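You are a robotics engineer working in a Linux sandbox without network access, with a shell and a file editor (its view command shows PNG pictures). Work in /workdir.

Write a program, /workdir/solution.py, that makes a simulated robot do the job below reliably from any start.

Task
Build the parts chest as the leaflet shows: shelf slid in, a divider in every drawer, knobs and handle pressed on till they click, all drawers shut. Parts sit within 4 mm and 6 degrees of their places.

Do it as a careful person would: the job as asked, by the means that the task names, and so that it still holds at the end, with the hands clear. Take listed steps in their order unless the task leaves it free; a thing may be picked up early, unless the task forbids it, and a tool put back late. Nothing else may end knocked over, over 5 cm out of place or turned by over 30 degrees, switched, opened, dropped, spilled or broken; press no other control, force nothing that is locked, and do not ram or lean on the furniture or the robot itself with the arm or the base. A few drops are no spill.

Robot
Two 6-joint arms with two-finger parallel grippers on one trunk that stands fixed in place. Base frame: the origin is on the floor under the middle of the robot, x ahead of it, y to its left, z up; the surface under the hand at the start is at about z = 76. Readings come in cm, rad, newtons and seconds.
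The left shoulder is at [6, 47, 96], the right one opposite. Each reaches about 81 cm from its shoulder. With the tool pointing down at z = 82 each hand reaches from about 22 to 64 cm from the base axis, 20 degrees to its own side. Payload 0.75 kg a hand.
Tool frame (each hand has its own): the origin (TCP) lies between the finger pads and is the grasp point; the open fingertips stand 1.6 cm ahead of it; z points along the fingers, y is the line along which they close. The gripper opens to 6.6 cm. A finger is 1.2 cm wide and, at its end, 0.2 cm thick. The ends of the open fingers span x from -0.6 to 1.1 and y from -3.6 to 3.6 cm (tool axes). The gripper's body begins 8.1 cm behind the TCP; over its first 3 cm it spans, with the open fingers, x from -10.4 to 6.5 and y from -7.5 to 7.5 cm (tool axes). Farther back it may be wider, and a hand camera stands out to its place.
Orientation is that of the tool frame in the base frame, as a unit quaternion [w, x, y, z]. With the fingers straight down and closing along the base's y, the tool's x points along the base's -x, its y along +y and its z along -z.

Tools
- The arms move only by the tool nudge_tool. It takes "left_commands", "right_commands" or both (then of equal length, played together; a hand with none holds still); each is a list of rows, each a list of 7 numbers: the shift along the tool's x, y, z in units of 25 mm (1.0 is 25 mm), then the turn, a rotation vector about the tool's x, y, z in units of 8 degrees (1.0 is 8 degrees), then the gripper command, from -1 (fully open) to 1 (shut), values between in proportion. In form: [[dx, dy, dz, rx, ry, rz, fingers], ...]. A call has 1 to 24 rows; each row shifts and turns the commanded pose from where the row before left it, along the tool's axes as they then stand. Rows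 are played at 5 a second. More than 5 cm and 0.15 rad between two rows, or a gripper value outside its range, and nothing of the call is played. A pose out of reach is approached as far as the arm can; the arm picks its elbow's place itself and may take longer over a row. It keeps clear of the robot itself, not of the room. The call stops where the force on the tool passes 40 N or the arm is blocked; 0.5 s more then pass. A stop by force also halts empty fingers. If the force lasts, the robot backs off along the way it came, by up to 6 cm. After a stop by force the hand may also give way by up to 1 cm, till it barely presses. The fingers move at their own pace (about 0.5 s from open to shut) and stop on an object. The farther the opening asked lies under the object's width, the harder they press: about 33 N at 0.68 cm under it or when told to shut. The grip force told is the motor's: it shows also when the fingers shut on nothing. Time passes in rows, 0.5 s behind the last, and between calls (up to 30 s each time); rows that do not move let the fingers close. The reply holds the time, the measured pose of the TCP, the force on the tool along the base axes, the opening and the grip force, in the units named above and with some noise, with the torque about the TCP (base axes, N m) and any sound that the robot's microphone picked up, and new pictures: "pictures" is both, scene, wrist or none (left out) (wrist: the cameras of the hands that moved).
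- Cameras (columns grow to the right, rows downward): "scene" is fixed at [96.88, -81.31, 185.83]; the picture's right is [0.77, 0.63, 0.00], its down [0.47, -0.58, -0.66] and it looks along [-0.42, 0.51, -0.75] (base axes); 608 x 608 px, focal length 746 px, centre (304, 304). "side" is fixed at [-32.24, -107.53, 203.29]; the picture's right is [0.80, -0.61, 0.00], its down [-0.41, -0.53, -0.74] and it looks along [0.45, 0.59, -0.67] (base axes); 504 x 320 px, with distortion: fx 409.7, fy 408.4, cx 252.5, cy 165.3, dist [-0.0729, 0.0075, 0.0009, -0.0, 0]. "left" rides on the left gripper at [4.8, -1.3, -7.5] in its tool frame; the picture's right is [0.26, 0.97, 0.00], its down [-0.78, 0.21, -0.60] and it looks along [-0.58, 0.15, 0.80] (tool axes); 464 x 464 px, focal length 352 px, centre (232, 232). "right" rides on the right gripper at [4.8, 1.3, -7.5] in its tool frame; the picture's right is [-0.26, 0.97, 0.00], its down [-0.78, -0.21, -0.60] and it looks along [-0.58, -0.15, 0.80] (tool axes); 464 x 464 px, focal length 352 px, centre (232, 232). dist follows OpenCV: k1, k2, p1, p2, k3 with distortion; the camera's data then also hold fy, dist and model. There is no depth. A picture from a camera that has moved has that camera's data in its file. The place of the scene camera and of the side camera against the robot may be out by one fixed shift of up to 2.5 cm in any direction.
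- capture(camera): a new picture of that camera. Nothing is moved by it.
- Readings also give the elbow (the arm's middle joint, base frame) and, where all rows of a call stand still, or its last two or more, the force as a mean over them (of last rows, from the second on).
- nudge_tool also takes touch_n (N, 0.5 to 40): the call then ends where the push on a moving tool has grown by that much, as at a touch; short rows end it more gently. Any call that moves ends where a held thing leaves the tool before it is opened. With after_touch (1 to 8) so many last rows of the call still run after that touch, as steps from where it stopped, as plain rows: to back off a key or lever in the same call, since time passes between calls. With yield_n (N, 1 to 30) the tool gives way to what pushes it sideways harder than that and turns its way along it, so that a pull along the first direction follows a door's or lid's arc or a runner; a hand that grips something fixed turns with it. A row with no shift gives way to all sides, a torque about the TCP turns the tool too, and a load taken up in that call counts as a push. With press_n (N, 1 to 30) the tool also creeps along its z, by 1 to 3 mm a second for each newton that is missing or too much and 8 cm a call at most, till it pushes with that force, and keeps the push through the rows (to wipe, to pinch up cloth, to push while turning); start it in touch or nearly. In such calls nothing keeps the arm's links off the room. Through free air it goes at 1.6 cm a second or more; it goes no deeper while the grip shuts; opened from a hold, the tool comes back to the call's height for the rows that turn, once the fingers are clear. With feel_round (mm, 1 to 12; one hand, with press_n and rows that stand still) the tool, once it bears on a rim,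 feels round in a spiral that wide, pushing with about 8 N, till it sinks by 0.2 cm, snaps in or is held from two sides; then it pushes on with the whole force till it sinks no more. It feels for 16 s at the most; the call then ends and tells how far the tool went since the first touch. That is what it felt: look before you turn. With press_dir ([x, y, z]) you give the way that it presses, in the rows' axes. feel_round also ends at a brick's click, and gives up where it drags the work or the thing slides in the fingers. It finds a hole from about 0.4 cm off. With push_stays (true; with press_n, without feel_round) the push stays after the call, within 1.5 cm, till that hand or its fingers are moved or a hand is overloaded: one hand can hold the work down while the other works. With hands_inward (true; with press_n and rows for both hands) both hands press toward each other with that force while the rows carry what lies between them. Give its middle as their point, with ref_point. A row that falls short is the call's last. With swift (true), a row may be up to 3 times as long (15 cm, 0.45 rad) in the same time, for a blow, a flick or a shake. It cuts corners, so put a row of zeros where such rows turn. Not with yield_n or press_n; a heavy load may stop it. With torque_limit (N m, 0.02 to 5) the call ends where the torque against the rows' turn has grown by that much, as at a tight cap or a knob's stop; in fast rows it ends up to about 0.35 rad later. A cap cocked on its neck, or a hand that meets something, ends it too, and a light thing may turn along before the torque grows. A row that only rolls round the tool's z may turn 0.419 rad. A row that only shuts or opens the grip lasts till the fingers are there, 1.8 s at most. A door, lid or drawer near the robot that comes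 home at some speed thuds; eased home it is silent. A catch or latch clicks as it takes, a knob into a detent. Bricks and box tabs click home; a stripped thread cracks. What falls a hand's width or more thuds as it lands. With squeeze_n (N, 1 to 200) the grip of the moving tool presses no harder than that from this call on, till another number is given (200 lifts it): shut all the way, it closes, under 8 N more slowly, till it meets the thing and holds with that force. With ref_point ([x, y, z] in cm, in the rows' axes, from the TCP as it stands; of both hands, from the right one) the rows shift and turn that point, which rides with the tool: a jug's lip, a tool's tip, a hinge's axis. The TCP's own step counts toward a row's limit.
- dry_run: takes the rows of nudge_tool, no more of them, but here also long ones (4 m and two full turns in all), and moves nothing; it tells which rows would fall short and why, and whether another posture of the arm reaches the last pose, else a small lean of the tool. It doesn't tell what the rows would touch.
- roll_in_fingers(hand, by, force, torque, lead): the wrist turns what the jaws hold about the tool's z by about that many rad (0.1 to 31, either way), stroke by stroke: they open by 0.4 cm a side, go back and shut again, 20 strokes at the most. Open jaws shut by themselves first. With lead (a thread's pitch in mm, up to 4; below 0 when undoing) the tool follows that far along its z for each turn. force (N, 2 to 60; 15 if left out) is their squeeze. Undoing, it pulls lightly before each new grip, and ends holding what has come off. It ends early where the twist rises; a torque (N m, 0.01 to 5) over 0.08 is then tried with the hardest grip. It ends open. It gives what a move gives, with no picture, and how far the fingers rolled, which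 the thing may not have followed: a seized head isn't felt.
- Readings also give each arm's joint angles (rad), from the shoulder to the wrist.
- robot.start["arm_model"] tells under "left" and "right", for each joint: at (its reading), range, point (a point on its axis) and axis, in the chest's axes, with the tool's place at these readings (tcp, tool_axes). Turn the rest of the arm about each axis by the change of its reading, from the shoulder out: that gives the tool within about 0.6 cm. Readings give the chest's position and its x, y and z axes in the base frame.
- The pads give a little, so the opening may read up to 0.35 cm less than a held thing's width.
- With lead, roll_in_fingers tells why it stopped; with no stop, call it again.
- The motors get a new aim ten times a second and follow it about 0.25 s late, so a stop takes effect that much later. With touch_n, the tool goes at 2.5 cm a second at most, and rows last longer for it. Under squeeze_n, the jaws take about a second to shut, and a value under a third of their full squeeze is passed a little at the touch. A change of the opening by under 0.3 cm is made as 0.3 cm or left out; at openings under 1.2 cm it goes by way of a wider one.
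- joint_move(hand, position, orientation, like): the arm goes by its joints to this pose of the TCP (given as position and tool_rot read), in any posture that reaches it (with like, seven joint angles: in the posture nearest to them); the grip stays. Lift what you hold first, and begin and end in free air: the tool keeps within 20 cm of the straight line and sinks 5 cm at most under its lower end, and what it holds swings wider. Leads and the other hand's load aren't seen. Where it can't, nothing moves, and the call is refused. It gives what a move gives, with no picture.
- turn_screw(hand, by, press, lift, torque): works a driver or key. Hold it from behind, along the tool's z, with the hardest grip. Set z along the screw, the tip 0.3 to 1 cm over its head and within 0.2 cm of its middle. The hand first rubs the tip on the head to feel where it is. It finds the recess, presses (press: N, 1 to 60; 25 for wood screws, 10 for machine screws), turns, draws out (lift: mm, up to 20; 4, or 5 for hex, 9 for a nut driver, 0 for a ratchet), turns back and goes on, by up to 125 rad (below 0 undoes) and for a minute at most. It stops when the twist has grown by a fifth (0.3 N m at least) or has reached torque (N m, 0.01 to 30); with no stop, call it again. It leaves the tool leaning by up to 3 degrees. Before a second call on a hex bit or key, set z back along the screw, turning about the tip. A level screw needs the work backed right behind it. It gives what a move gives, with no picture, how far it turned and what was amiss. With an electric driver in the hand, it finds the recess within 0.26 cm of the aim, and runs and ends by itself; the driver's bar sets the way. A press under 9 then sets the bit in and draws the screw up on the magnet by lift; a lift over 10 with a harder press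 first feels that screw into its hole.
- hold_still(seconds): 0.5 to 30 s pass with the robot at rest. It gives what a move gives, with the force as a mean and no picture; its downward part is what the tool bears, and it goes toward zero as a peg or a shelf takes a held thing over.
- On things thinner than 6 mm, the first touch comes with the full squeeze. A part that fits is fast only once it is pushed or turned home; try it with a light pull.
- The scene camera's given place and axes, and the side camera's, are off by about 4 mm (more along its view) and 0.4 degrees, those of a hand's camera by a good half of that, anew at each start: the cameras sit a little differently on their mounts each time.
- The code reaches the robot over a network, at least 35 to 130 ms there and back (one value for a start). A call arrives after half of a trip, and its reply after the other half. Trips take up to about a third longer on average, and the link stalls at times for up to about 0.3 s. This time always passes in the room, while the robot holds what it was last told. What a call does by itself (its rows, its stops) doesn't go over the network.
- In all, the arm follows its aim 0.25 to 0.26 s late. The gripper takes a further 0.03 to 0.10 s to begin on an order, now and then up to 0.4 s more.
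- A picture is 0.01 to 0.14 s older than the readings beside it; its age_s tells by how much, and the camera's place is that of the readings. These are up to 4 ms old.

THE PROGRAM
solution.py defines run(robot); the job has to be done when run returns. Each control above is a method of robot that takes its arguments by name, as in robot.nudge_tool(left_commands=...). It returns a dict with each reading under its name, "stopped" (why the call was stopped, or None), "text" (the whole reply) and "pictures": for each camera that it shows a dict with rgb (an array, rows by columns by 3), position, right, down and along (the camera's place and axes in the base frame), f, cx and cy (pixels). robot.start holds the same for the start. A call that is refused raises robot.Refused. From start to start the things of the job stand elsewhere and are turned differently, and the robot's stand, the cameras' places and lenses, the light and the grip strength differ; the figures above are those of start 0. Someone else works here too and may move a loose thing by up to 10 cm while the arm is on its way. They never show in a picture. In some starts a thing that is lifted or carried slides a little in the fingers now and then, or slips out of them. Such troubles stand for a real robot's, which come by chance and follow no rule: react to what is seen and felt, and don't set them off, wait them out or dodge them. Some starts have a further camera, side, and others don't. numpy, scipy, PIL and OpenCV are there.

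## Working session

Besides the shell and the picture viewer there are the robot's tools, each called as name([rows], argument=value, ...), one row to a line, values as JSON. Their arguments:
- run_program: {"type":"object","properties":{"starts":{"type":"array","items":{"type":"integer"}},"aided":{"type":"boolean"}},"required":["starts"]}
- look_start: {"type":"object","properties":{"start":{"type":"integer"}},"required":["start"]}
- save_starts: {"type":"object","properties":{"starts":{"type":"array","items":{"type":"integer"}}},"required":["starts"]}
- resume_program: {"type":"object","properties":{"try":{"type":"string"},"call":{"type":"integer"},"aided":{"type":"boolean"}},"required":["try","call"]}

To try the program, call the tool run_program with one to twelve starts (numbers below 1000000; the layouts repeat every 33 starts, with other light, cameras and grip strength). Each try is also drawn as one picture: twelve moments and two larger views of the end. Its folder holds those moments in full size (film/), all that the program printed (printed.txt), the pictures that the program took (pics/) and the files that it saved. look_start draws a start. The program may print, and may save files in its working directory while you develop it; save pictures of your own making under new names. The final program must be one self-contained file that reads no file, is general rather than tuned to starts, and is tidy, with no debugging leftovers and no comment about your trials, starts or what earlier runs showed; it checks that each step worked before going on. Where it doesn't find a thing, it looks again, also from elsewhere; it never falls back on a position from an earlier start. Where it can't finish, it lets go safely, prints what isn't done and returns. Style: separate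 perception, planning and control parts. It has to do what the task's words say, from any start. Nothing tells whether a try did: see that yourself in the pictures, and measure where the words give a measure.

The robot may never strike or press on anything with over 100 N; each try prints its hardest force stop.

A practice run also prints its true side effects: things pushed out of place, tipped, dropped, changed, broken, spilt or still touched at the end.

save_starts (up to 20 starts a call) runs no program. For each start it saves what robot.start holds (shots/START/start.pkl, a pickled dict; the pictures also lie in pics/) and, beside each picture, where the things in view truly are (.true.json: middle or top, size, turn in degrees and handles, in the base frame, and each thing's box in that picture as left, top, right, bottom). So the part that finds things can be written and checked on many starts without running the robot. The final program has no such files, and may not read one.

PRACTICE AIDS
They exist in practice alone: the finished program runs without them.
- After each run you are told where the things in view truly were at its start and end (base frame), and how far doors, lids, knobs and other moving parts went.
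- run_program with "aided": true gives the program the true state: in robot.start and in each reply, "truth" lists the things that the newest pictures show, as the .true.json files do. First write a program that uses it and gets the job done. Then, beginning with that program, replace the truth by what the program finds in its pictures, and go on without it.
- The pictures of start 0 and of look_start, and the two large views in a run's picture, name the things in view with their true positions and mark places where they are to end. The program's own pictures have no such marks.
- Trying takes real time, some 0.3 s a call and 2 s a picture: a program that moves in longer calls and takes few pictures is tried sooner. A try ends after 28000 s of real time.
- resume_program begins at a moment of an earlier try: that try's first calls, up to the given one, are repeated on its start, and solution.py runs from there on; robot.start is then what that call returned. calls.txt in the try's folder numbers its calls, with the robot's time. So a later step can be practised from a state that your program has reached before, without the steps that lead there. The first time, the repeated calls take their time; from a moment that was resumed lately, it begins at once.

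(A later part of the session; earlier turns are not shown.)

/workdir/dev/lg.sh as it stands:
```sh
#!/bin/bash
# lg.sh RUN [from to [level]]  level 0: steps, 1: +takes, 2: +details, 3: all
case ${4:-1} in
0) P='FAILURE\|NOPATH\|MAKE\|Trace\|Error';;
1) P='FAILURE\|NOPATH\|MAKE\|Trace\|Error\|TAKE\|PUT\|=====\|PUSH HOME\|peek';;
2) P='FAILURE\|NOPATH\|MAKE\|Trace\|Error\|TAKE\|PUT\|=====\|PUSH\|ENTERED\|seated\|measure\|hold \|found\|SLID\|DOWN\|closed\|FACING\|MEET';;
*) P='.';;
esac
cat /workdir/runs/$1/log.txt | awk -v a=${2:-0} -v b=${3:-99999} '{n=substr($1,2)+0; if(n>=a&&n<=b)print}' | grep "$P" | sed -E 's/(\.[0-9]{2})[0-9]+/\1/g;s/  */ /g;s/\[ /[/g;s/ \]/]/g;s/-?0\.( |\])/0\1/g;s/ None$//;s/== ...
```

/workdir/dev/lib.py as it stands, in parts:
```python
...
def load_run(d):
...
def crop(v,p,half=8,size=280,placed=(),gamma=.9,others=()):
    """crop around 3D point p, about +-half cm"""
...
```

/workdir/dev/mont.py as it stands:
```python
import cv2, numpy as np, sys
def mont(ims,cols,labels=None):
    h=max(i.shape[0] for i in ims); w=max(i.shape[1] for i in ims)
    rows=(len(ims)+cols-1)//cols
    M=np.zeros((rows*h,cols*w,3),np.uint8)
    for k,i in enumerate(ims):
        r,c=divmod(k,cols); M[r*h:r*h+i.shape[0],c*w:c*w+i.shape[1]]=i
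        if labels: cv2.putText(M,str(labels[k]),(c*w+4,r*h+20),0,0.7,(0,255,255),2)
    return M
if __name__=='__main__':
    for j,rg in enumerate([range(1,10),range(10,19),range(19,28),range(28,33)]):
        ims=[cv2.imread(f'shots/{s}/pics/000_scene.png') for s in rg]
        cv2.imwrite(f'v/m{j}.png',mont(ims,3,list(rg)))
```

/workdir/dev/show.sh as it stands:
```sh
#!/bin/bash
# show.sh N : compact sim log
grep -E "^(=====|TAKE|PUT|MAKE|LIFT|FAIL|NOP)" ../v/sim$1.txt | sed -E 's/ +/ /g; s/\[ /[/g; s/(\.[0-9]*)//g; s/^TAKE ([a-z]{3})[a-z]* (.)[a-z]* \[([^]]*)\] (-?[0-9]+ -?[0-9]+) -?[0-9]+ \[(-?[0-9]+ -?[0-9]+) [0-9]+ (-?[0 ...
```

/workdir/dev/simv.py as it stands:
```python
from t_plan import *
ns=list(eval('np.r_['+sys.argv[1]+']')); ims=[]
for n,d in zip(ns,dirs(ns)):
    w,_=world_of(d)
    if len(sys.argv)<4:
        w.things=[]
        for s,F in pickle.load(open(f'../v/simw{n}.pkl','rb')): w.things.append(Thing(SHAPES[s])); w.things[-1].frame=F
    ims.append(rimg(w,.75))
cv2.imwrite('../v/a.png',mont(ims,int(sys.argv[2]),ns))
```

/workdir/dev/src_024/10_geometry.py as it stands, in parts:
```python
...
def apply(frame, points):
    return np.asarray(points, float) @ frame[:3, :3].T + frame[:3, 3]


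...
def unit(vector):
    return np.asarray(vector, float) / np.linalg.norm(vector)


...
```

```bash
cd /workdir/dev; cat kv.py | head -30; W=150 ./lg.sh 024_start35 590 660 3 | grep -v "sag\|steer\|trust\|knob left" | cut -c1-120 | head -32; cat src/40*
```

```text
from lib import *
# kv.py run cols size half sel(tag@calls) : crops about the (last) placed thing
D,arms,V=load_run('/workdir/runs/'+sys.argv[1]); ims=[];lab=[]
for a in sys.argv[5:]:
    t,c=a.split('@'); name=None
    if '/' in c: c,name=c.split('/')
    C=list(eval('np.r_['+c+']'))
    for tag,k,pl in D['fits']:
        v=V[tag][k]
        if tag in t.split(',') and v.call in C and (name is None or any(n==name for n,_ in pl)):
            pl=[(SHAPES[n],f) for n,f in pl]; s,F=[p for p in pl if p[0].name==name][-1] if name else pl[0]
            ims.append(crop(v,apply(F,s.middle),float(sys.argv[4]),int(sys.argv[3]),pl,.7,[q for q in pl if q[0].opaque])); lab.append(f'{tag}{v.call}{v.arm.side[0]}')
cv2.imwrite('/workdir/v/a.png',mont(ims,int(sys.argv[2]),lab))
590 sighting divider left [0.06 0.01 0.04 0.03 -0.62 -0.07] 1.0 24
590 sighting drawer left [0 -0.01 0 0.04 -0.08 0.02] 0.96 61
590 sighting divider right [0 -0.05 -0.03 -0.5 0.06 0.11] 0.82 17
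590 sighting drawer right [-0.03 0 -0.02 0.01 -0.03 -0.08] 0.97 39
590 SIGHT divider lead [0.1 0.16 4.46] rot [-0.53 0.04 -0.3] ERR [-0.06 0.12 0.08]
594 sighting divider left [0.06 0.03 -0.08 0.7 -0.39 -0.02] 1.0 24
594 sighting drawer left [-0.01 0.17 0.01 0.03 -0.02 -0.39] 0.97 58
594 sighting divider right [-0.01 -0.02 0.01 0.45 0.21 0.4] 0.9 17
594 sighting drawer right [0.05 0.21 0.01 0.14 -0.07 0.5] 0.88 40
594 SIGHT divider lead [0.11 0.03 2.62] rot [0.44 0.08 -0.32] ERR [0.04 0.06 -0.06]
594 ENTERED 0.86 of 1.3 [0.11 0.03]
595 DOWN [-0.02 0.26 0.44]
598 measure drawer [44.51 6.48 75.9 -28.98 0.06] [-0.02 0.2 -0.1 0.03 0.03 0.61] 0.92 52
598 seated divider [-0.01 0.01 -0.04 0 0 -0.53] 1.0 19 [-0.03 -0.08 0.08]
598 = fitting a knob cpu45 w607
598 TAKE knob right [-0.95 0 -0.41] 0 22 0.0 [46.66 -55.19 76.8 49.59 0]
600 measure knob [46.64 -55.17 76.81 48.64 0] [0 0.03 0.01 0 0 -0.95] 0.99 38
602 measure knob [46.68 -55.25 76.82 44.74 0] [-0.04 -0.08 0.02 0 0 -3.9] 0.99 38
607 at grip [0.04 0.07 -0.01 0.06 -0.05 -0.06]
608 closed 1.53
610 hold knob [-0.07 -0.03 0.08 -0.14 2.87 0.21] 0.99 32 1
610 MEET [45.25 0 82.5 120 22.5] [0 0 0 -45. 0 0]
612 TAKE drawer left [2.6 0 1.4] 180 42 0.0 [44.4 19.85 76. -149.32 0]
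613 measure drawer [44.45 19.85 76.03 -149.28 0.13] [-0.04 0.02 0.03 -0.04 -0.12 0.04] 0.88 95
618 measure drawer [44.46 19.87 76.02 -149.32 0.04] [-0.02 -0.01 0.02 0.01 -0.04 -0.04] 0.9 92
619 at grip [0.11 0.08 -0.03 -0.05 0.18 0.34]
620 closed 5.1
622 hold drawer [-0.12 -0.01 0.04 0.05 0.03 -0.29] 0.92 81 1
626 hold drawer [0.03 -0.06 -0.07 -0.29 -0.41 0.78] 0.9 81 1
629 sighting drawer left [0.05 0.05 0.02 0.2 0.25 -0.7] 0.89 81
629 sighting knob right [-0.03 0.01 0.03 0.06 -0.04 0.36] 0.97 32
629 sighting drawer right [0.56 -0.07 -0.17 0.84 1.03 -1.33] 0.93 73
# ---------------------------------------------------------------------------
# Perception: fitting a shape's edges to pictures
# ---------------------------------------------------------------------------

PROFILE = np.arange(-40, 41)
RANDOM = np.random.default_rng(0)
BEARINGS = [*np.eye(3), *-np.eye(3), *map(unit, itertools.product((-1, 1), repeat=3))]


class Solids:
    """The boxes of several placed shapes, for rays and distances."""

    def __init__(self, placed):
        placed = list(placed)
        self.centres = np.reshape([point for shape, frame in placed for point in apply(frame, shape.centres)], (-1, 3))
        self.halves = np.reshape([half for shape, _ in placed for half in shape.halves], (-1, 3))
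        self.axes = np.reshape([frame[:3, :3] for shape, frame in placed for _ in shape.halves], (-1, 3, 3))

    def local(self, points, chosen=slice(None)):
        return (points[None] - self.centres[chosen, None]) @ self.axes[chosen]

    def hide(self, eye, points, slack=0.04):
        """Which points lie behind a box as seen from the eye."""
        start = self.local(eye[None])
        ways = self.local(points) - start + 1e-9
        halves = np.maximum(self.halves - slack, 0.02)[:, None]
        first, second = (-halves - start) / ways, (halves - start) / ways
        enter, leave = np.minimum(first, second).max(2), np.maximum(first, second).min(2)
        return np.any((enter < leave) & (enter < 0.995) & (leave > 0), axis=0)


def lump_outlines(lumps, view):
    """Places and spans of the outlines of round bodies; the nearer ones hide the farther."""
    points, spans, hulls = [], [], []
    for lump in sorted(lumps, key=lambda cloud: np.linalg.norm(cloud.mean(0) - view.camera[:3, 3])):
        pixels = view.project(lump)[0].astype(np.float32)
        order = cv2.convexHull(pixels, returnPoints=False).ravel()
        for first, second in zip(order, np.roll(order, 1)):
            middle = tuple(map(float, (pixels[first] + pixels[second]) / 2))
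            if all(cv2.pointPolygonTest(hull, middle, True) < -1 for hull in hulls):
                points.append((lump[first] + lump[second]) / 2)
                spans.append(lump[second] - lump[first])
        hulls.append(pixels[order])
    return np.array(points), np.array(spans)


def seen_pieces(shape, frame, view, solids):
    """Places and spans of the pieces of a shape's edges that a picture can show."""
    eye = view.camera[:3, 3]
    points, spans = apply(frame, shape.points), shape.spans @ frame[:3, :3].T
    across = cross(spans, points - eye)
    points = points + across * (shape.radii / (np.linalg.norm(across, axis=1) + 1e-9))[:, None]
    if shape.lumps:
        outline = lump_outlines([apply(frame, lump) for lump in shape.lumps], view)
        points, spans = np.vstack([points, outline[0]]), np.vstack([spans, outline[1]])
    seen = view.shows(points) | view.shows_in_hand(points)
    seen[seen] = ~solids.hide(eye, points[seen])
    return points[seen], spans[seen]


def edge_profiles(shape, frame, views, others, ways):
    """For each piece of edge: how edge-like the picture is across it, and how the ways of moving shift it.

    Shifts are in steps of the profile, which are a pixel or less apart for small ways.
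    """
    solids = Solids(list(others) + [(shape, frame)] * shape.opaque)
    strengths, slopes, steps = [np.zeros((0, len(PROFILE)))], [np.zeros((0, len(ways)))], [np.zeros(0)]
    for view in views:
        points, spans = seen_pieces(shape, frame, view, solids)
        pixels = view.project(points)[0]
        along = view.project(points + spans / 2)[0] - view.project(points - spans / 2)[0]
        lengths = np.linalg.norm(along, axis=1)
        long = lengths > 1.5
        if not long.any():
            continue
        points, pixels, along = points[long], pixels[long], along[long]
        normals = along[:, ::-1] * (1, -1) / lengths[long, None]
        moves = ways[:, None, :3] + cross(ways[:, None, 3:], (points - frame[:3, 3])[None])
        slope = 100 * np.sum((view.project(points + moves / 100)[0] - pixels) * normals, axis=2).T
        step = np.maximum(0.4, np.linalg.norm(slope, axis=1) * 2.5 / PROFILE[-1])
        samples = (pixels[:, None, None] + (normals * step[:, None])[:, None, None] * PROFILE[:, None]
                   + along[:, None, None] * np.linspace(-0.4, 0.4, 5)[:, None, None]).astype(np.float32)
        samples = samples.reshape(-1, len(PROFILE), 2)
        tones = cv2.remap(view.tones, samples, None, cv2.INTER_LINEAR, borderMode=cv2.BORDER_REPLICATE)
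        change = np.gradient(tones.reshape(len(points), 5, -1, 3).mean(1), axis=1)
        contrast = np.linalg.norm(change, axis=2) / np.minimum(step, 1.0)[:, None]
        clear = cv2.remap(view.clear, samples, None, cv2.INTER_NEAREST).reshape(len(points), 5, -1).min(1)
        clear[~view.shows(points)] = 1
        strengths.append(np.where(clear > 0, contrast / (contrast + 0.06), 0.3))
        slopes.append(slope / step[:, None])
        steps.append(step)
    return np.vstack(strengths).astype(np.float32), np.vstack(slopes), np.concatenate(steps)


def sample_profiles(strengths, shifts):
    """Each profile's strength at a number of shifts."""
    rows = np.broadcast_to(np.arange(len(strengths), dtype=np.float32)[:, None], shifts.shape)
    return cv2.remap(strengths, (shifts + PROFILE[-1]).astype(np.float32), np.ascontiguousarray(rows),
                     cv2.INTER_LINEAR, borderMode=cv2.BORDER_REPLICATE)


def best_move(strengths, slopes, count):
    """The mix of the ways of moving that lays the pieces on the strongest edges, by an annealed search."""
    size = slopes.shape[1]
    curvature = slopes.T @ slopes / len(slopes)
    guesses = np.vstack([np.zeros(size), RANDOM.normal(size=(3 * count, size))])
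    for blur in (4.0, 2.8, 2.0, 1.4, 1.0, 0.7, 0.4, 0.2, 0.1):
        smooth = cv2.GaussianBlur(strengths, (0, 1), max(blur / 2, 0.5))
        scores = sample_profiles(smooth, slopes @ guesses.T).sum(0) - 0.15 * np.sum(guesses ** 2, axis=1)
        best = guesses[np.argsort(-scores)[:count // 16]]
        stride = np.linalg.cholesky(np.linalg.inv(curvature * size / blur ** 2 + np.eye(size) * 16 / blur))
        guesses = np.vstack([best, np.repeat(best, 15, axis=0) + RANDOM.normal(size=(15 * len(best), size)) @ stride.T])
    return best.mean(0)


def fit_edges(shape, frame, views, ways, others=(), rounds=(1.0, 0.25), count=320):
    """Lays a shape onto its edges in the pictures.

    ways are the twists, one standard deviation long, by which it may be off. Returns the pose,
    the share of the visible pieces that found an edge, and the number of those pieces.
    """
    ways = np.array(ways, float)
    for scale in rounds:
        strengths, slopes, _ = edge_profiles(shape, frame, views, others, ways * scale)
        if len(slopes) < 6:
            return frame, 0.0, 0
        frame = nudged(frame, best_move(strengths, slopes, count) @ ways * scale)
    return (frame, *edge_support(shape, frame, views, others))


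def found_edges(strengths):
    """For each profile, how clearly it has an edge in its middle, from 0 to 1."""
    here = strengths[:, PROFILE[-1] - 2:PROFILE[-1] + 3].max(1)
    return np.clip((here - np.median(strengths, axis=1)) / 0.25, 0, 1)


def edge_support(shape, frame, views, others=()):
    strengths = edge_profiles(shape, frame, views, others, np.zeros((1, 6)))[0]
    return (float(found_edges(strengths).mean()), len(strengths)) if len(strengths) else (0.0, 0)


def fit_widely(shape, frame, views, ways, others=()):
    """Like fit_edges, but a poor fit is tried again from farther off."""
    fit = fit_edges(shape, frame, views, ways, others)
    if fit[1] >= 0.86 or fit[2] < 12:
        return fit
    _, spreads, axes = np.linalg.svd(np.array(ways)[:, :3])
    wider = [fit_edges(shape, shifted(frame, 3.5 * spreads * bearing @ axes), views, ways, others) for bearing in BEARINGS]
    wider.append(fit_edges(shape, frame, views, ways, others, (2.2, 0.6, 0.2), 640))
    return max((wide for wide in wider if wide[1] > fit[1] + 0.08 and wide[2] > 0.6 * fit[2]),
               key=lambda wide: wide[1], default=fit)


def fit_together(sightings):
    """The one mix of ways that best explains several sightings (shape, frame, view, others, ways).

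    Each sighting tells how the same ways show in it. Also returns the support and the count of each.
    """
    measured, qualities = [], []
    for shape, frame, view, others, ways in sightings:
        fitted, support, count = fit_widely(shape, frame, [view], np.linalg.qr(ways, mode="r"), others)
        log("  sighting", shape.name, view.arm.side, dd(frame, fitted), round(support, 2), count)
        shot("s", view, [(shape, fitted)])
        qualities.append((support, count))
        if support > 0.5:
            strengths, slopes, steps = edge_profiles(shape, fitted, [view], others, np.eye(6) / 1000)
            rows = slopes * (1000 / 1.5 * steps * found_edges(strengths))[:, None]
            measured.append((rows @ ways.T, rows @ difference(frame, fitted)))
    mix, trust = np.zeros(len(sightings[0][4])), np.ones(len(measured))
    for _ in range(6):
        mix = np.linalg.solve(np.eye(len(mix)) + sum(t * rows.T @ rows for t, (rows, _) in zip(trust, measured)),
                              0 * mix + sum(t * rows.T @ seen for t, (rows, seen) in zip(trust, measured)))
        trust = [1 / (1 + np.sum((rows @ mix - seen) ** 2) / 10) for rows, seen in measured]
    log("  trust", np.round(trust, 2), round(mix @ mix, 1))
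    return mix, qualities


def ways_about(ways, start, end):
    """Twists about one frame's origin, told about another's."""
    ways = np.array(ways, float)
    return np.c_[ways[:, :3] + cross(ways[:, 3:], end[:3, 3] - start[:3, 3]), ways[:, 3:]]


def free_ways(shift, turn):
    return np.diag([shift] * 3 + [turn] * 3)


def level_ways(shift, turn):
    return [np.r_[X * shift, 0, 0, 0], np.r_[Y * shift, 0, 0, 0], np.r_[0, 0, 0, Z * turn]]


def tilting_ways(lift, tilt):
    return [np.r_[Z * lift, 0, 0, 0], np.r_[0, 0, 0, X * tilt], np.r_[0, 0, 0, Y * tilt]]


def held_ways(tool, frame, slide, swivel):
    """A thing between the pads may slide along them and swivel on them, but hardly move otherwise."""
    x, y, z = tool[:3, :3].T
    lever = frame[:3, 3] - apply(tool, Z * 0.8)
    return ([np.r_[shift, 0, 0, 0] for shift in (x * slide, y * 0.04, z * slide)]
            + [np.r_[cross(turn, lever), turn] for turn in (x * DEG, y * swivel, z * DEG)])
```

```bash
cd /workdir/dev; W=150 ./lg.sh 024_start35 629 652 3 | grep -v "sag\|steer\|trust\|knob left" | cut -c1-110 | head -18; python3 kv.py 024_start35 3 440 3.0 o@629,649,770,850/knob o@649/drawer w@649/drawer
```

```text
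629 sighting drawer left [0.05 0.05 0.02 0.2 0.25 -0.7] 0.89 81
629 sighting knob right [-0.03 0.01 0.03 0.06 -0.04 0.36] 0.97 32
629 sighting drawer right [0.56 -0.07 -0.17 0.84 1.03 -1.33] 0.93 73
629 SIGHT knob lead [-4.62 -0.16 0.57] rot [-1.25 -1.58 -0.11] ERR [-0.37 0.05 -0.01]
637 sighting drawer left [0 0 -0.01 -0.29 -0.15 -0.21] 0.9 81
637 sighting knob right [-0.01 0 0.02 0.07 -0.26 -0.01] 0.97 32
637 sighting drawer right [0.05 -0.11 0.03 -0.18 -1.56 -0.56] 0.92 63
637 SIGHT knob lead [-2.27 0.08 0.29] rot [0.28 0.39 1.25] ERR [-0.32 0.09 0.13]
645 sighting drawer left [0 0 0.01 0.12 0.23 0.11] 0.91 81
645 sighting knob right [0.02 0 -0.02 0.16 -0.2 0.33] 0.98 32
645 sighting drawer right [-0.04 -0.03 0 -0.07 -0.31 -0.46] 0.93 58
645 SIGHT knob lead [-1.67 0.08 0.08] rot [0.11 0.4 0.3] ERR [-0.31 0.2 0.2]
651 sighting drawer left [-0.02 0 0.01 0.13 0.18 0.2] 0.89 81
651 sighting knob right [-0.04 -0.01 0.06 0.01 -0.96 -0.59] 0.95 32
651 sighting drawer right [-0.02 -0.05 0.02 0.06 -0.05 -0.19] 0.86 56
651 SIGHT knob lead [-1.08 0.06 0] rot [-0.24 0.43 -0.63] ERR [-0.3 0.19 0.22]
651 ENTERED -0.28 of 0.6 [0.06 0]
```

View /workdir/v/a.png

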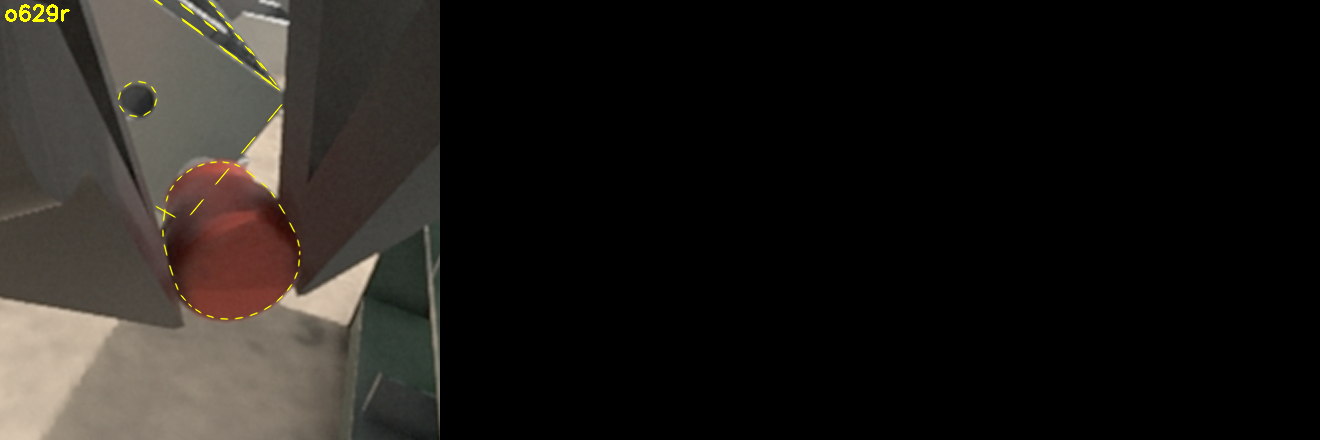

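```bash
cd /workdir/dev; grep -n "SIGHT knob" ../runs/024_start35/log.txt | awk '{print $1}' | cut -d: -f2 | tr '\n' ' '; echo; python3 kv.py 024_start35 4 380 1.8 o@629,637,645,651,780:800/knob; cp ../v/a.png ../v/k1.png; cat /tmp/bash_jobs.1000/c981ac559968/stdout
```

```text
[629] [637] [645] [651] [653] [656] [660] [662] [670] [678] [680] [683] [688] [690] [696] [699] [701] [708] [715] [788] [796] [804] [812] [859] [862] [870] [879] [881] [888] [891] [953] [961] [967] [974] [976] [981] [988] [1059] [1062] [1066] [1074] [1076] [1080] [1084] [1147] [1155] [1159] [1163] [1165] [1172] [1179] [1181] [1188] [1193] [1195] [1199] [1207] [1209] [1216] [1224] [1226] [1231] [1237] [1313] [1316] [1324] [1329] [1331] [1334] [1342] [1455] [1458] [1465] [1474] [1476] [1479] [1487] 
```

View /workdir/v/k1.png

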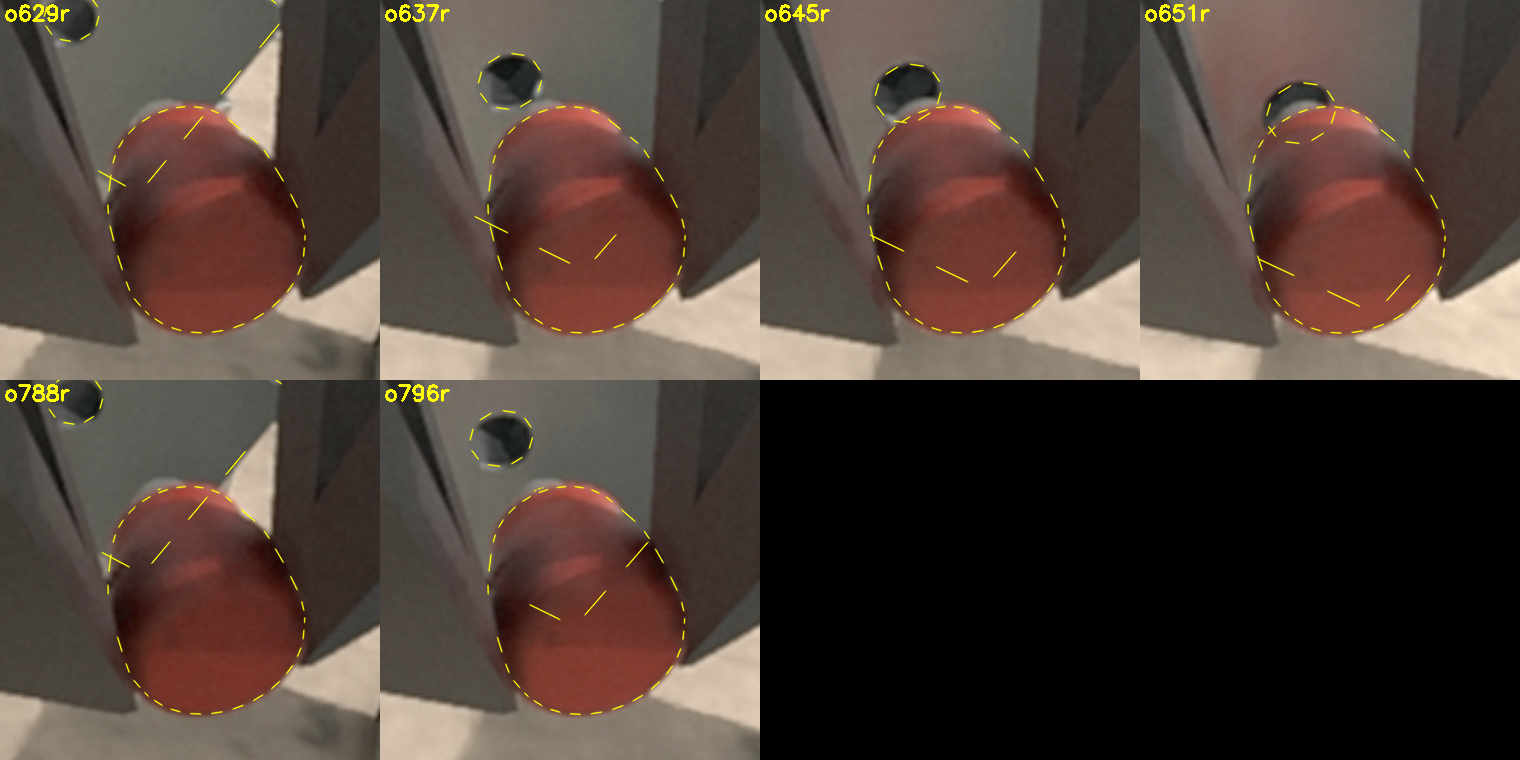

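```bash
cd /workdir/dev; cat > kn2.py <<'E'
import sys,re,glob,numpy as np
def nums(s): return np.array([float(x) for x in re.findall(r'-?\d+\.?\d*',s)])
f=lambda v:' '.join(f'{x:5.2f}'.replace('0.',' .') for x in v)
for run in sys.argv[1:]:
  for d in sorted(glob.glob(f'/workdir/runs/{run}*')):
    print(d.split('/')[-1]); cur=None; kh=np.zeros(6)
    for l in open(d+'/log.txt'):
        w=l.split()
        if len(w)<3: 
            continue
        if w[1]=='hold' and w[2]=='knob': kh=nums(l[l.index('knob'):])[:6]
        if w[1]=='MEET': cur=[w[0]]; A=np.zeros(6); K=kh.copy(); B=np.zeros(6); E=[]
        if cur is None: continue
        if w[1]=='sighting' and not E:
            v=nums(l[l.index('sighting'):])[:6]
            if w[2:4]==['drawer','right']: A+=v
            if w[2:4]==['knob','right']: K+=v
        if w[1]=='SIGHT' and not E: err=nums(l[l.index('ERR'):]); 
        if w[1]=='ENTERED': E.append(w[2])
        if w[1]=='=====':
            if E: print(cur[0].ljust(6),'D',f(A[:3]),'K',f(K[[0,2,4]]),'ERR',f(err) if len(err) and abs(err).max()<1 else ' '*17,*E)
            cur=None
E
python3 kn2.py 024_start35 024_start42 024_start63 024_start47 024_start33; cat /tmp/bash_jobs.1000/c981ac559968/stdout
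```

```text
024_start35
[610]  D   .55 - .26 - .12 K - .13   .17  1.41 ERR - .30   .19   .22 -0.28 -0.37 -0.3 -0.39 -0.27 -0.22
[767]  D   .27   .08 - .18 K - .10   .10 - .31 ERR                   0.41
[839]  D   .20 - .02 - .12 K - .01   .10  2.18 ERR - .02 - .00   .05 0.02 0.52
[931]  D   .07   .12   .00 K - .13   .11  1.90 ERR                   0.21 0.44
[1039] D   .31 - .38 - .16 K - .04   .10  3.07 ERR - .06   .24   .05 0.28 0.42
[1126] D   .02   .21 - .13 K - .05   .04  1.88 ERR                   0.21 0.14 0.12 0.23 0.08 0.26
[1291] D   .40 - .03 - .09 K - .06   .12  1.65 ERR                   0.14 0.36
[1436] D   .47 - .09 - .16 K - .11   .05  1.69 ERR                   -0.03 0.45
024_start42
[627]  D   .04 - .09   .08 K   .09 - .04   .49 ERR                   -0.16 0.53
[706]  D   .25 - .07   .03 K - .09   .19   .73 ERR - .07   .05   .00 0.37
[801]  D   .14   .01   .09 K - .08   .09 - .19 ERR                   0.38
[888]  D - .57   .16   .05 K - .03   .07 -1.63 ERR - .42   .28   .13 -0.25 -0.32 -0.29 -0.53 -0.48 -0.4
[1039] D   .39 - .35 - .04 K - .06   .12   .52 ERR - .01   .12 - .07 0.02 0.42
[1142] D   .21 - .03   .06 K - .01   .16   .60 ERR                   -0.03 0.06 0.44
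[1325] D - .14   .10   .11 K - .09   .09   .91 ERR                   0.16 0.5
024_start63
[765]  D - .06   .27 - .02 K   .29   .11 - .92 ERR - .06   .07   .08 0.55
[827]  D   .29   .11 - .04 K - .33   .19  1.63 ERR                   0.16 0.31
[907]  D   .13   .06 - .12 K - .25   .19 - .18 ERR                   0.46
[1037] D - .42   .00 - .12 K - .06   .11  1.12 ERR                   -0.11 -0.16 -0.13 -0.35 0.27 -0.32
[1191] D - .14 - .20 - .01 K - .35   .20  1.62 ERR                   0.41
[1269] D   .09   .12 - .05 K - .31   .19   .89 ERR                   0.15 0.51
[1386] D   .39   .23 - .07 K - .29   .24  2.33 ERR - .01   .07 - .03 0.5
024_start47
[588]  D   .48   .27 - .34 K - .20   .18   .31 ERR                   0.52
[648]  D   .50   .24 - .33 K - .15   .15  1.80 ERR                   0.53
[712]  D   .52   .19 - .27 K - .15   .25  1.11 ERR                   0.45
[771]  D   .51   .18 - .32 K   .13   .29   .78 ERR - .04 - .04   .07 0.47
[842]  D   .43   .03 - .27 K - .21   .19  3.05 ERR                   0.33
[942]  D   .34   .19 - .30 K - .02   .03  1.25 ERR   .04 - .05 - .03 0.48
024_start33
[834]  D   .48   .18 - .12 K - .03   .05  1.89 ERR                   0.57
[903]  D   .45   .15 - .11 K - .20   .11 - .06 ERR                   0.29 0.5
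[983]  D   .36   .14 - .19 K - .02   .04   .01 ERR                   0.27 0.4
[1071] D   .57   .02 - .08 K   .13 - .16   .67 ERR - .03   .12   .05 0.5
[1152] D   .60   .09 - .12 K - .07   .12 -1.56 ERR - .04   .01 - .01 0.47
[1270] D   .47   .16 - .08 K - .12   .15   .28 ERR                   -0.01 0.06 0.57
```

```bash
cd /workdir/dev; grep "measure knob" ../runs/024_start47/log.txt | awk '{print $1}' | tr '\n' ' '; python3 - <<'E'
from lib import *
D,arms,V=load_run('/workdir/runs/024_start47'); ims=[];lab=[]
for tag,k,pl in D['fits']:
    if tag=='m' and pl[0][0]=='knob':
        v=V[tag][k]; F=pl[0][1]; ray=unit(F[:3,3]-v.camera[:3,3]); d=np.linalg.norm(F[:3,3]-v.camera[:3,3])
        ims.append((abs(ray@F[:3,0])+d/30,v,F))
ims.sort(key=lambda e:e[0])
out=[]
for c,v,F in ims[:4]:
    out+= [crop(v,apply(F,[-.4,0,0]),1.6,360,[],.7,[])]
for c,v,F in ims[:4]:
    out+= [crop(v,apply(F,[-.4,0,0]),1.6,360,[(KNOB,F)],.7,[])]
cv2.imwrite('/workdir/v/k1.png',mont(out,4,[f'{e[0]:.2f}' for e in ims[:4]]*2))
E
cat /tmp/bash_jobs.1000/c981ac559968/stdout
```

```text
[578] [582] [639] [643] [700] [704] [761] [765] [827] [832] [910] [914] [929] [931] [936] 8 dra31 cas3 she1 div6 kno10 han1 47s 854 ok room0 way3 lifts 2,2,2  
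9 han2 cas3 she1 dra24 div6 kno10 42s 777 ok room2 way0 lifts 2,2,2  
10 cas3 she1 dra24 div6 kno9 han2 38s 748 ok room0 way0 lifts 2,2,2  
11 she1 dra24 div6 kno10 cas1 han1 33s 746 ok room0 way0 lifts 2  
12 she1 han2 dra25 div6 kno9 cas1 36s 740 ok room2 way0 lifts 2  
13 dra25 kno9 cas2 she1 han2 div6 45s 772 ok room2 way2 lifts 2,2  
14 she1 dra27 div6 kno7 cas23 han2 68s 1041 ok room1 way0 lifts 2,2,2,2,2,2,2,2,2,2,2,2,2,2,2,2,2,2,2,2,2,2,2  
15 she1 dra24 div6 kno11 cas1 han2 34s 766 ok room0 way0 lifts 2  
16 cas2 she2 kno9 dra26 div6 han1 145s 776 ok room1 way0 lifts 2,2  {no clear path for the right hand fit_divider>store_drawers>shift>carry>take>close_on>travel_and_look>travel>park>go>pp>plan_path: 2}
17 she2 dra33 cas2 div6 kno9 han1 48s 875 ok room1 way4 lifts 2,2  
18 kno10 cas3 she4 dra25 div6 han1 53s 820 ok room1 way4 lifts 10!,14!,2  
19 cas2 she1 han2 dra24 div6 kno8 37s 739 ok room1 way0 lifts 2,2  
20 cas3 she1 dra25 div6 kno8 han2 37s 752 ok room2 way1 lifts 7!,2,2  
21 kno11 cas3 she1 dra36 div6 han1 51s 914 ok room2 way1 lifts 2,2,2  
22 dra34 cas5 she1 div6 kno7 han2 60s 890 ok room3 way4 lifts 2,2,2,2,2  
23 cas3 she1 dra24 div6 kno8 han2 35s 742 ok room0 way1 lifts 2,2,2  
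24 cas3 she1 div6 dra24 kno9 han1 37s 767 ok room1 way0 lifts 7!,2,2  
25 cas3 she1 dra24 div6 kno7 han1 31s 716 ok room0 way0 lifts 2,2,2  
26 cas2 she1 div6 dra23 kno10 han2 32s 756 ok room0 way0 lifts 2,2  
27 she1 han2 dra25 div6 kno8 cas1 39s 742 ok room1 way0 lifts 2  
28 she1 han2 dra24 div6 kno8 cas1 37s 726 ok room1 way0 lifts 2  
29 cas3 she1 dra25 div6 kno11 han1 40s 776 ok room1 way0 lifts 2,2,2  
30 cas4 she1 dra36 div6 kno9 han1 54s 912 ok room2 way0 lifts 2,2,2,2  
31 cas2 she1 kno10 dra24 div6 han2 46s 767 ok room2 way0 lifts 2,2  
32 cas3 she1 han2 dra25 div6 kno8 39s 749 ok room1 way0 lifts 2,2,2  
3 dra25 cas3 kno9 she1 div6 han1 42s 749 ok room0 way2 lifts 2,2,2  

real	11m10.765s
user	20m3.863s
sys	0m3.251s
```

View /workdir/v/k1.png

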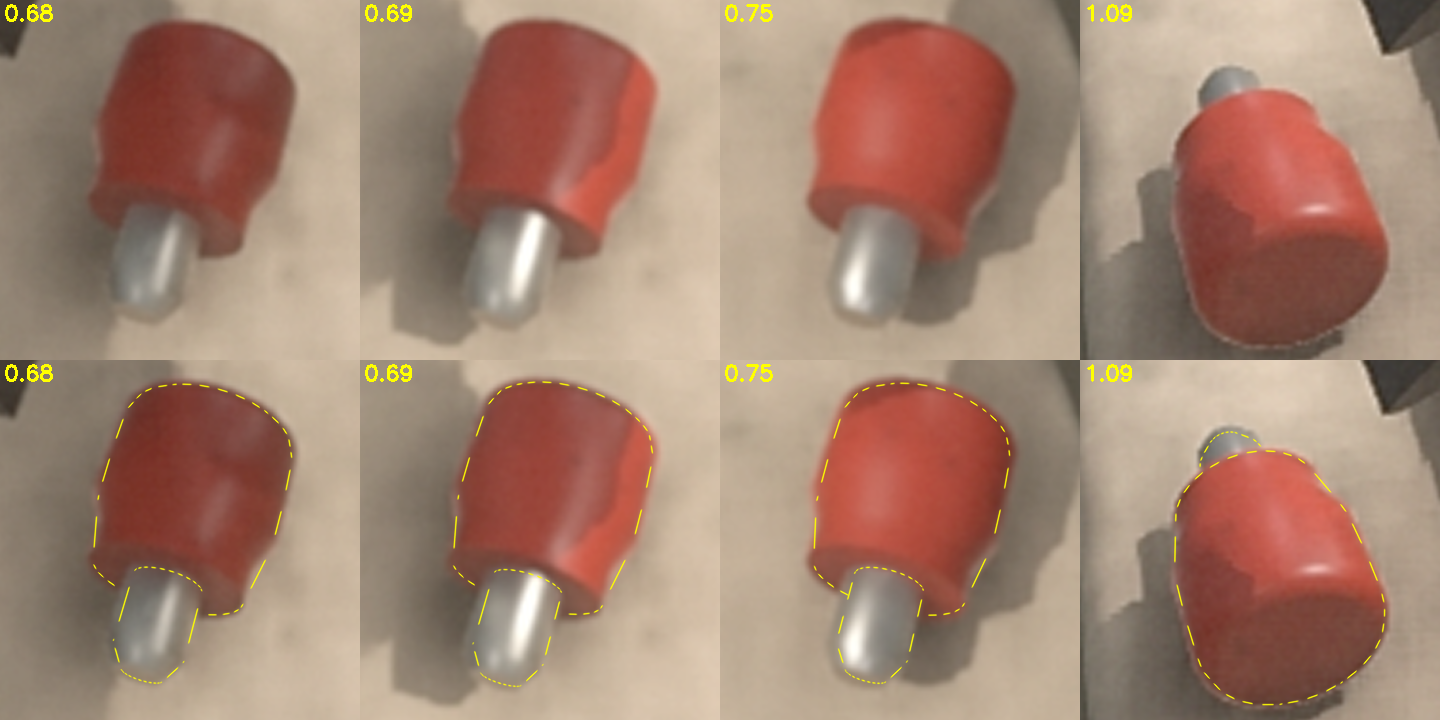

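```bash
cd /workdir/dev; ./show.sh 14 | grep cas | cut -c1-330; echo; ./show.sh 16 | head -8| cut -c1-500; echo; for n in 18 20 24; do ./show.sh $n | grep cas | cut -c1-500; done; python3 simv.py 14,16,18,20,24 5 x
```

```text
=dra Tcas-r(67 35)@58 -6,-5 >59 4,-30 LIFT 1 over 0 n5 Tcas-l(0 35)@59 3,-29 >59 12,-75 LIFT 1 over 0 n9 Tcas-l(67 35)@59 12,-74 >59 12,-75 LIFT 1 over 0 n2 Tcas-l(67 35)@59 11,-75 >59 12,-75 LIFT 1 over 0 n3 Tcas-l(45 20)@59 12,-74 >59 12,-75 LIFT 1 over 0 n2 Tcas-l(45 20)@59 12,-75 >59 12,-75 LIFT 1 over 0 n2 Tcas-l(67 35)@59 
=dra Tcas-l(67 35)@59 11,-74 >59 12,-75 LIFT 1 over 0 n3 
=dra Tcas-l(67 35)@59 11,-73 >59 12,-75 LIFT 1 over 0 n3 
=dra Tcas-l(45 20)@59 12,-75 >59 12,-75 LIFT 1 over 0 n3 Tcas-l(67 35)@59 11,-75 >59 12,-75 LIFT 1 over 0 n2 
=dra Tcas-l(67 35)@59 11,-75 >59 12,-75 LIFT 1 over 0 n2 Tcas-l(67 35)@59 11,-75 >59 12,-75 LIFT 1 over 0 n2 
=dra Tcas-l(45 20)@59 12,-75 >59 12,-75 LIFT 1 over 0 n2 Tcas-l(67 35)@59 11,-75 >59 12,-75 LIFT 1 over 0 n2 Tcas-l(67 35)@59 11,-73 >59 12,-75 LIFT 1 over 0 n3 
=dra Tcas-l(67 35)@59 11,-75 >59 12,-75 LIFT 1 over 0 n3 Tcas-l(67 35)@59 11,-75 >59 12,-75 LIFT 1 over 0 n2 Tcas-l(45 20)@59 12,-75 >59 12,-75 LIFT 1 over 0 n3 Tcas-l(45 20)@59 12,-74 >59 12,-75 LIFT 1 over 0 n3 Tcas-l(67 35)@59 12,-75 >59 12,-75 LIFT 1 over 0 n2 Tcas-l(45 20)@59 12,-75 >59 12,-75 LIFT 1 over 0 n2 
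=dra Tcas-l(67 35)@59 12,-74 >59 12,-75 LIFT 1 over 0 n2 
=dra MAKE ROOM for case drawer Tdra-l(180 0)@53 32,88 >53 52,60 


=she Tcas-r(67 35)@56 1,-13 >54 0,0 LIFT 1 over 0 n2 Tshe-r(0 25)@72 -20,83 >54 -48,60 Tshe-r(0 40)@53 -47,60 
=div MAKE ROOM for drawer knob Tkno-r(180 22)@39 -9,-167 >50 -36,120 Tdra-l(0 42)@46 22,1 >44 -6,0 Tdiv-r(-90 15)@53 -30,83 
=div Tdra-l(0 42)@44 -6,-0 NOPATH right loadFalse o6 NOPATH p[45 -6 83] z[-0 0 -1 ] q[0 0 1 0 1 -0] clear[] gap6 NOPATH p[30 -38 104] z[0 0 -1] q[0 -0 2 0 1 0] clear[1] gap24 FAILURE no clear path for the right hand fit_divider>store_drawers>shift>carry>take>close_on>travel_and_look>travel>park>go>pp>plan_path NOPATH right loadFalse o6 NOPATH p[45 -6 83] z[-0 0 -1 ] q[0 0 1 0 1 -0] clear[] gap6 NOPATH p[30 -38 104] z[0 0 -1] q[0 -0 2 0 1 0] clear[1] gap24 
=div Tdra-l(0 42)@44 -6,-0 >44 60,120 Tdra-l(0 25)@58 18,-7 >42 -6,0 Tdiv-r(90 0)@54 -20,83 
=div Tdra-l(0 25)@42 -6,-0 >44 22,-150 Tdra-l(180 25)@46 32,0 >42 -6,180 Tdiv-r(-90 0)@53 -27,83 
=div Tdra-l(180 42)@42 -6,-178 >54 44,90 Tdra-l(0 42)@44 40,18 >44 -6,0 Tdiv-r(-90 15)@54 -24,83 
=div Tdra-l(0 42)@44 -5,-0 NOPATH right loadFalse o6 NOPATH p[45 -6 83] z[0 0 -1 ] q[0 0 1 0 1 -0] clear[] gap6 NOPATH p[30 -38 104] z[0 0 -1] q[0 -0 2 0 1 0] clear[1] gap24 FAILURE no clear path for the right hand fit_divider>store_drawers>shift>carry>take>close_on>travel_and_look>travel>park>go>pp>plan_path NOPATH right loadFalse o6 NOPATH p[45 -6 83] z[0 0 -1 ] q[0 0 1 0 1 -0] clear[] gap6 NOPATH p[30 -38 104] z[0 0 -1] q[0 -0 2 0 1 0] clear[1] gap24 

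=she MAKE WAY knob Tkno-r(180 0)@48 -39,-176 >39 -40,120 MAKE WAY knob Tkno-r(180 40)@49 -6,-162 >37 -18,-30 MAKE WAY knob Tkno-r(0 22)@53 -37,81 >63 -46,0 Tcas-r(247 35)@50 6,-176 >53 -54,-165 LIFT 9 over 4 n24 MAKE WAY shelf Tshe-r(0 25)@68 -33,2 >49 4,0 Tshe-l(0 20)@49 3,0 >57 44,0 Tcas-r(45 35)@54 -53,-165 >59 -6,15 LIFT 13 over 4 n30 MAKE ROOM for shelf drawer Tdra-l(0 20)@52 19,-2 >41 56,90 Tshe-l(0 20)@58 44,0 >51 12,0 Tshe-r(0 25)@51 12,0 
=dra Tcas-r(45 35)@59 -5,14 >51 -4,-60 LIFT 1 over 0 n15 
=she Tcas-r(112 20)@51 -24,178 >57 -12,-30 LIFT 6 over 1 n25 Tshe-r(0 25)@62 -47,-7 
=kno Tdra-l(180 0)@43 2,-29 >43 8,180 MAKE ROOM for knob case MAKE WAY handle Than-r(0 25)@45 -4,-95 >44 -23,-60 Tcas-r(90 35)@57 -11,-28 >55 6,-30 LIFT 1 over 0 n6 Tkno-r(300 25)@63 -17,81 >55 -22,60 Tkno-r(0 22)@55 -21,59 Tdra-l(180 42)@43 8,-179 >51 44,90 
=dra Tcas-r(90 35)@55 6,-29 >47 2,-15 LIFT 1 over 0 n3 
=she Tcas-r(112 35)@52 -14,-177 >55 -14,-45 LIFT 6 over 1 n22 Tshe-r(0 25)@72 -43,54 
=kno Tdra-r(0 40)@45 -0,-0 >41 -2,90 MAKE ROOM for knob case Tcas-r(45 35)@55 -13,-44 >51 2,0 LIFT 1 over 0 n7 Tkno-r(300 25)@61 -19,101 >55 -22,60 Tdra-l(-90 25)@41 -2,89 >61 18,120 Tkno-r(0 22)@55 -21,59 Tdra-l(180 42)@61 17,119 >41 46,-90 
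=dra Tcas-l(292 20)@51 1,-0 >43 2,-15 LIFT 1 over 0 n3 
```

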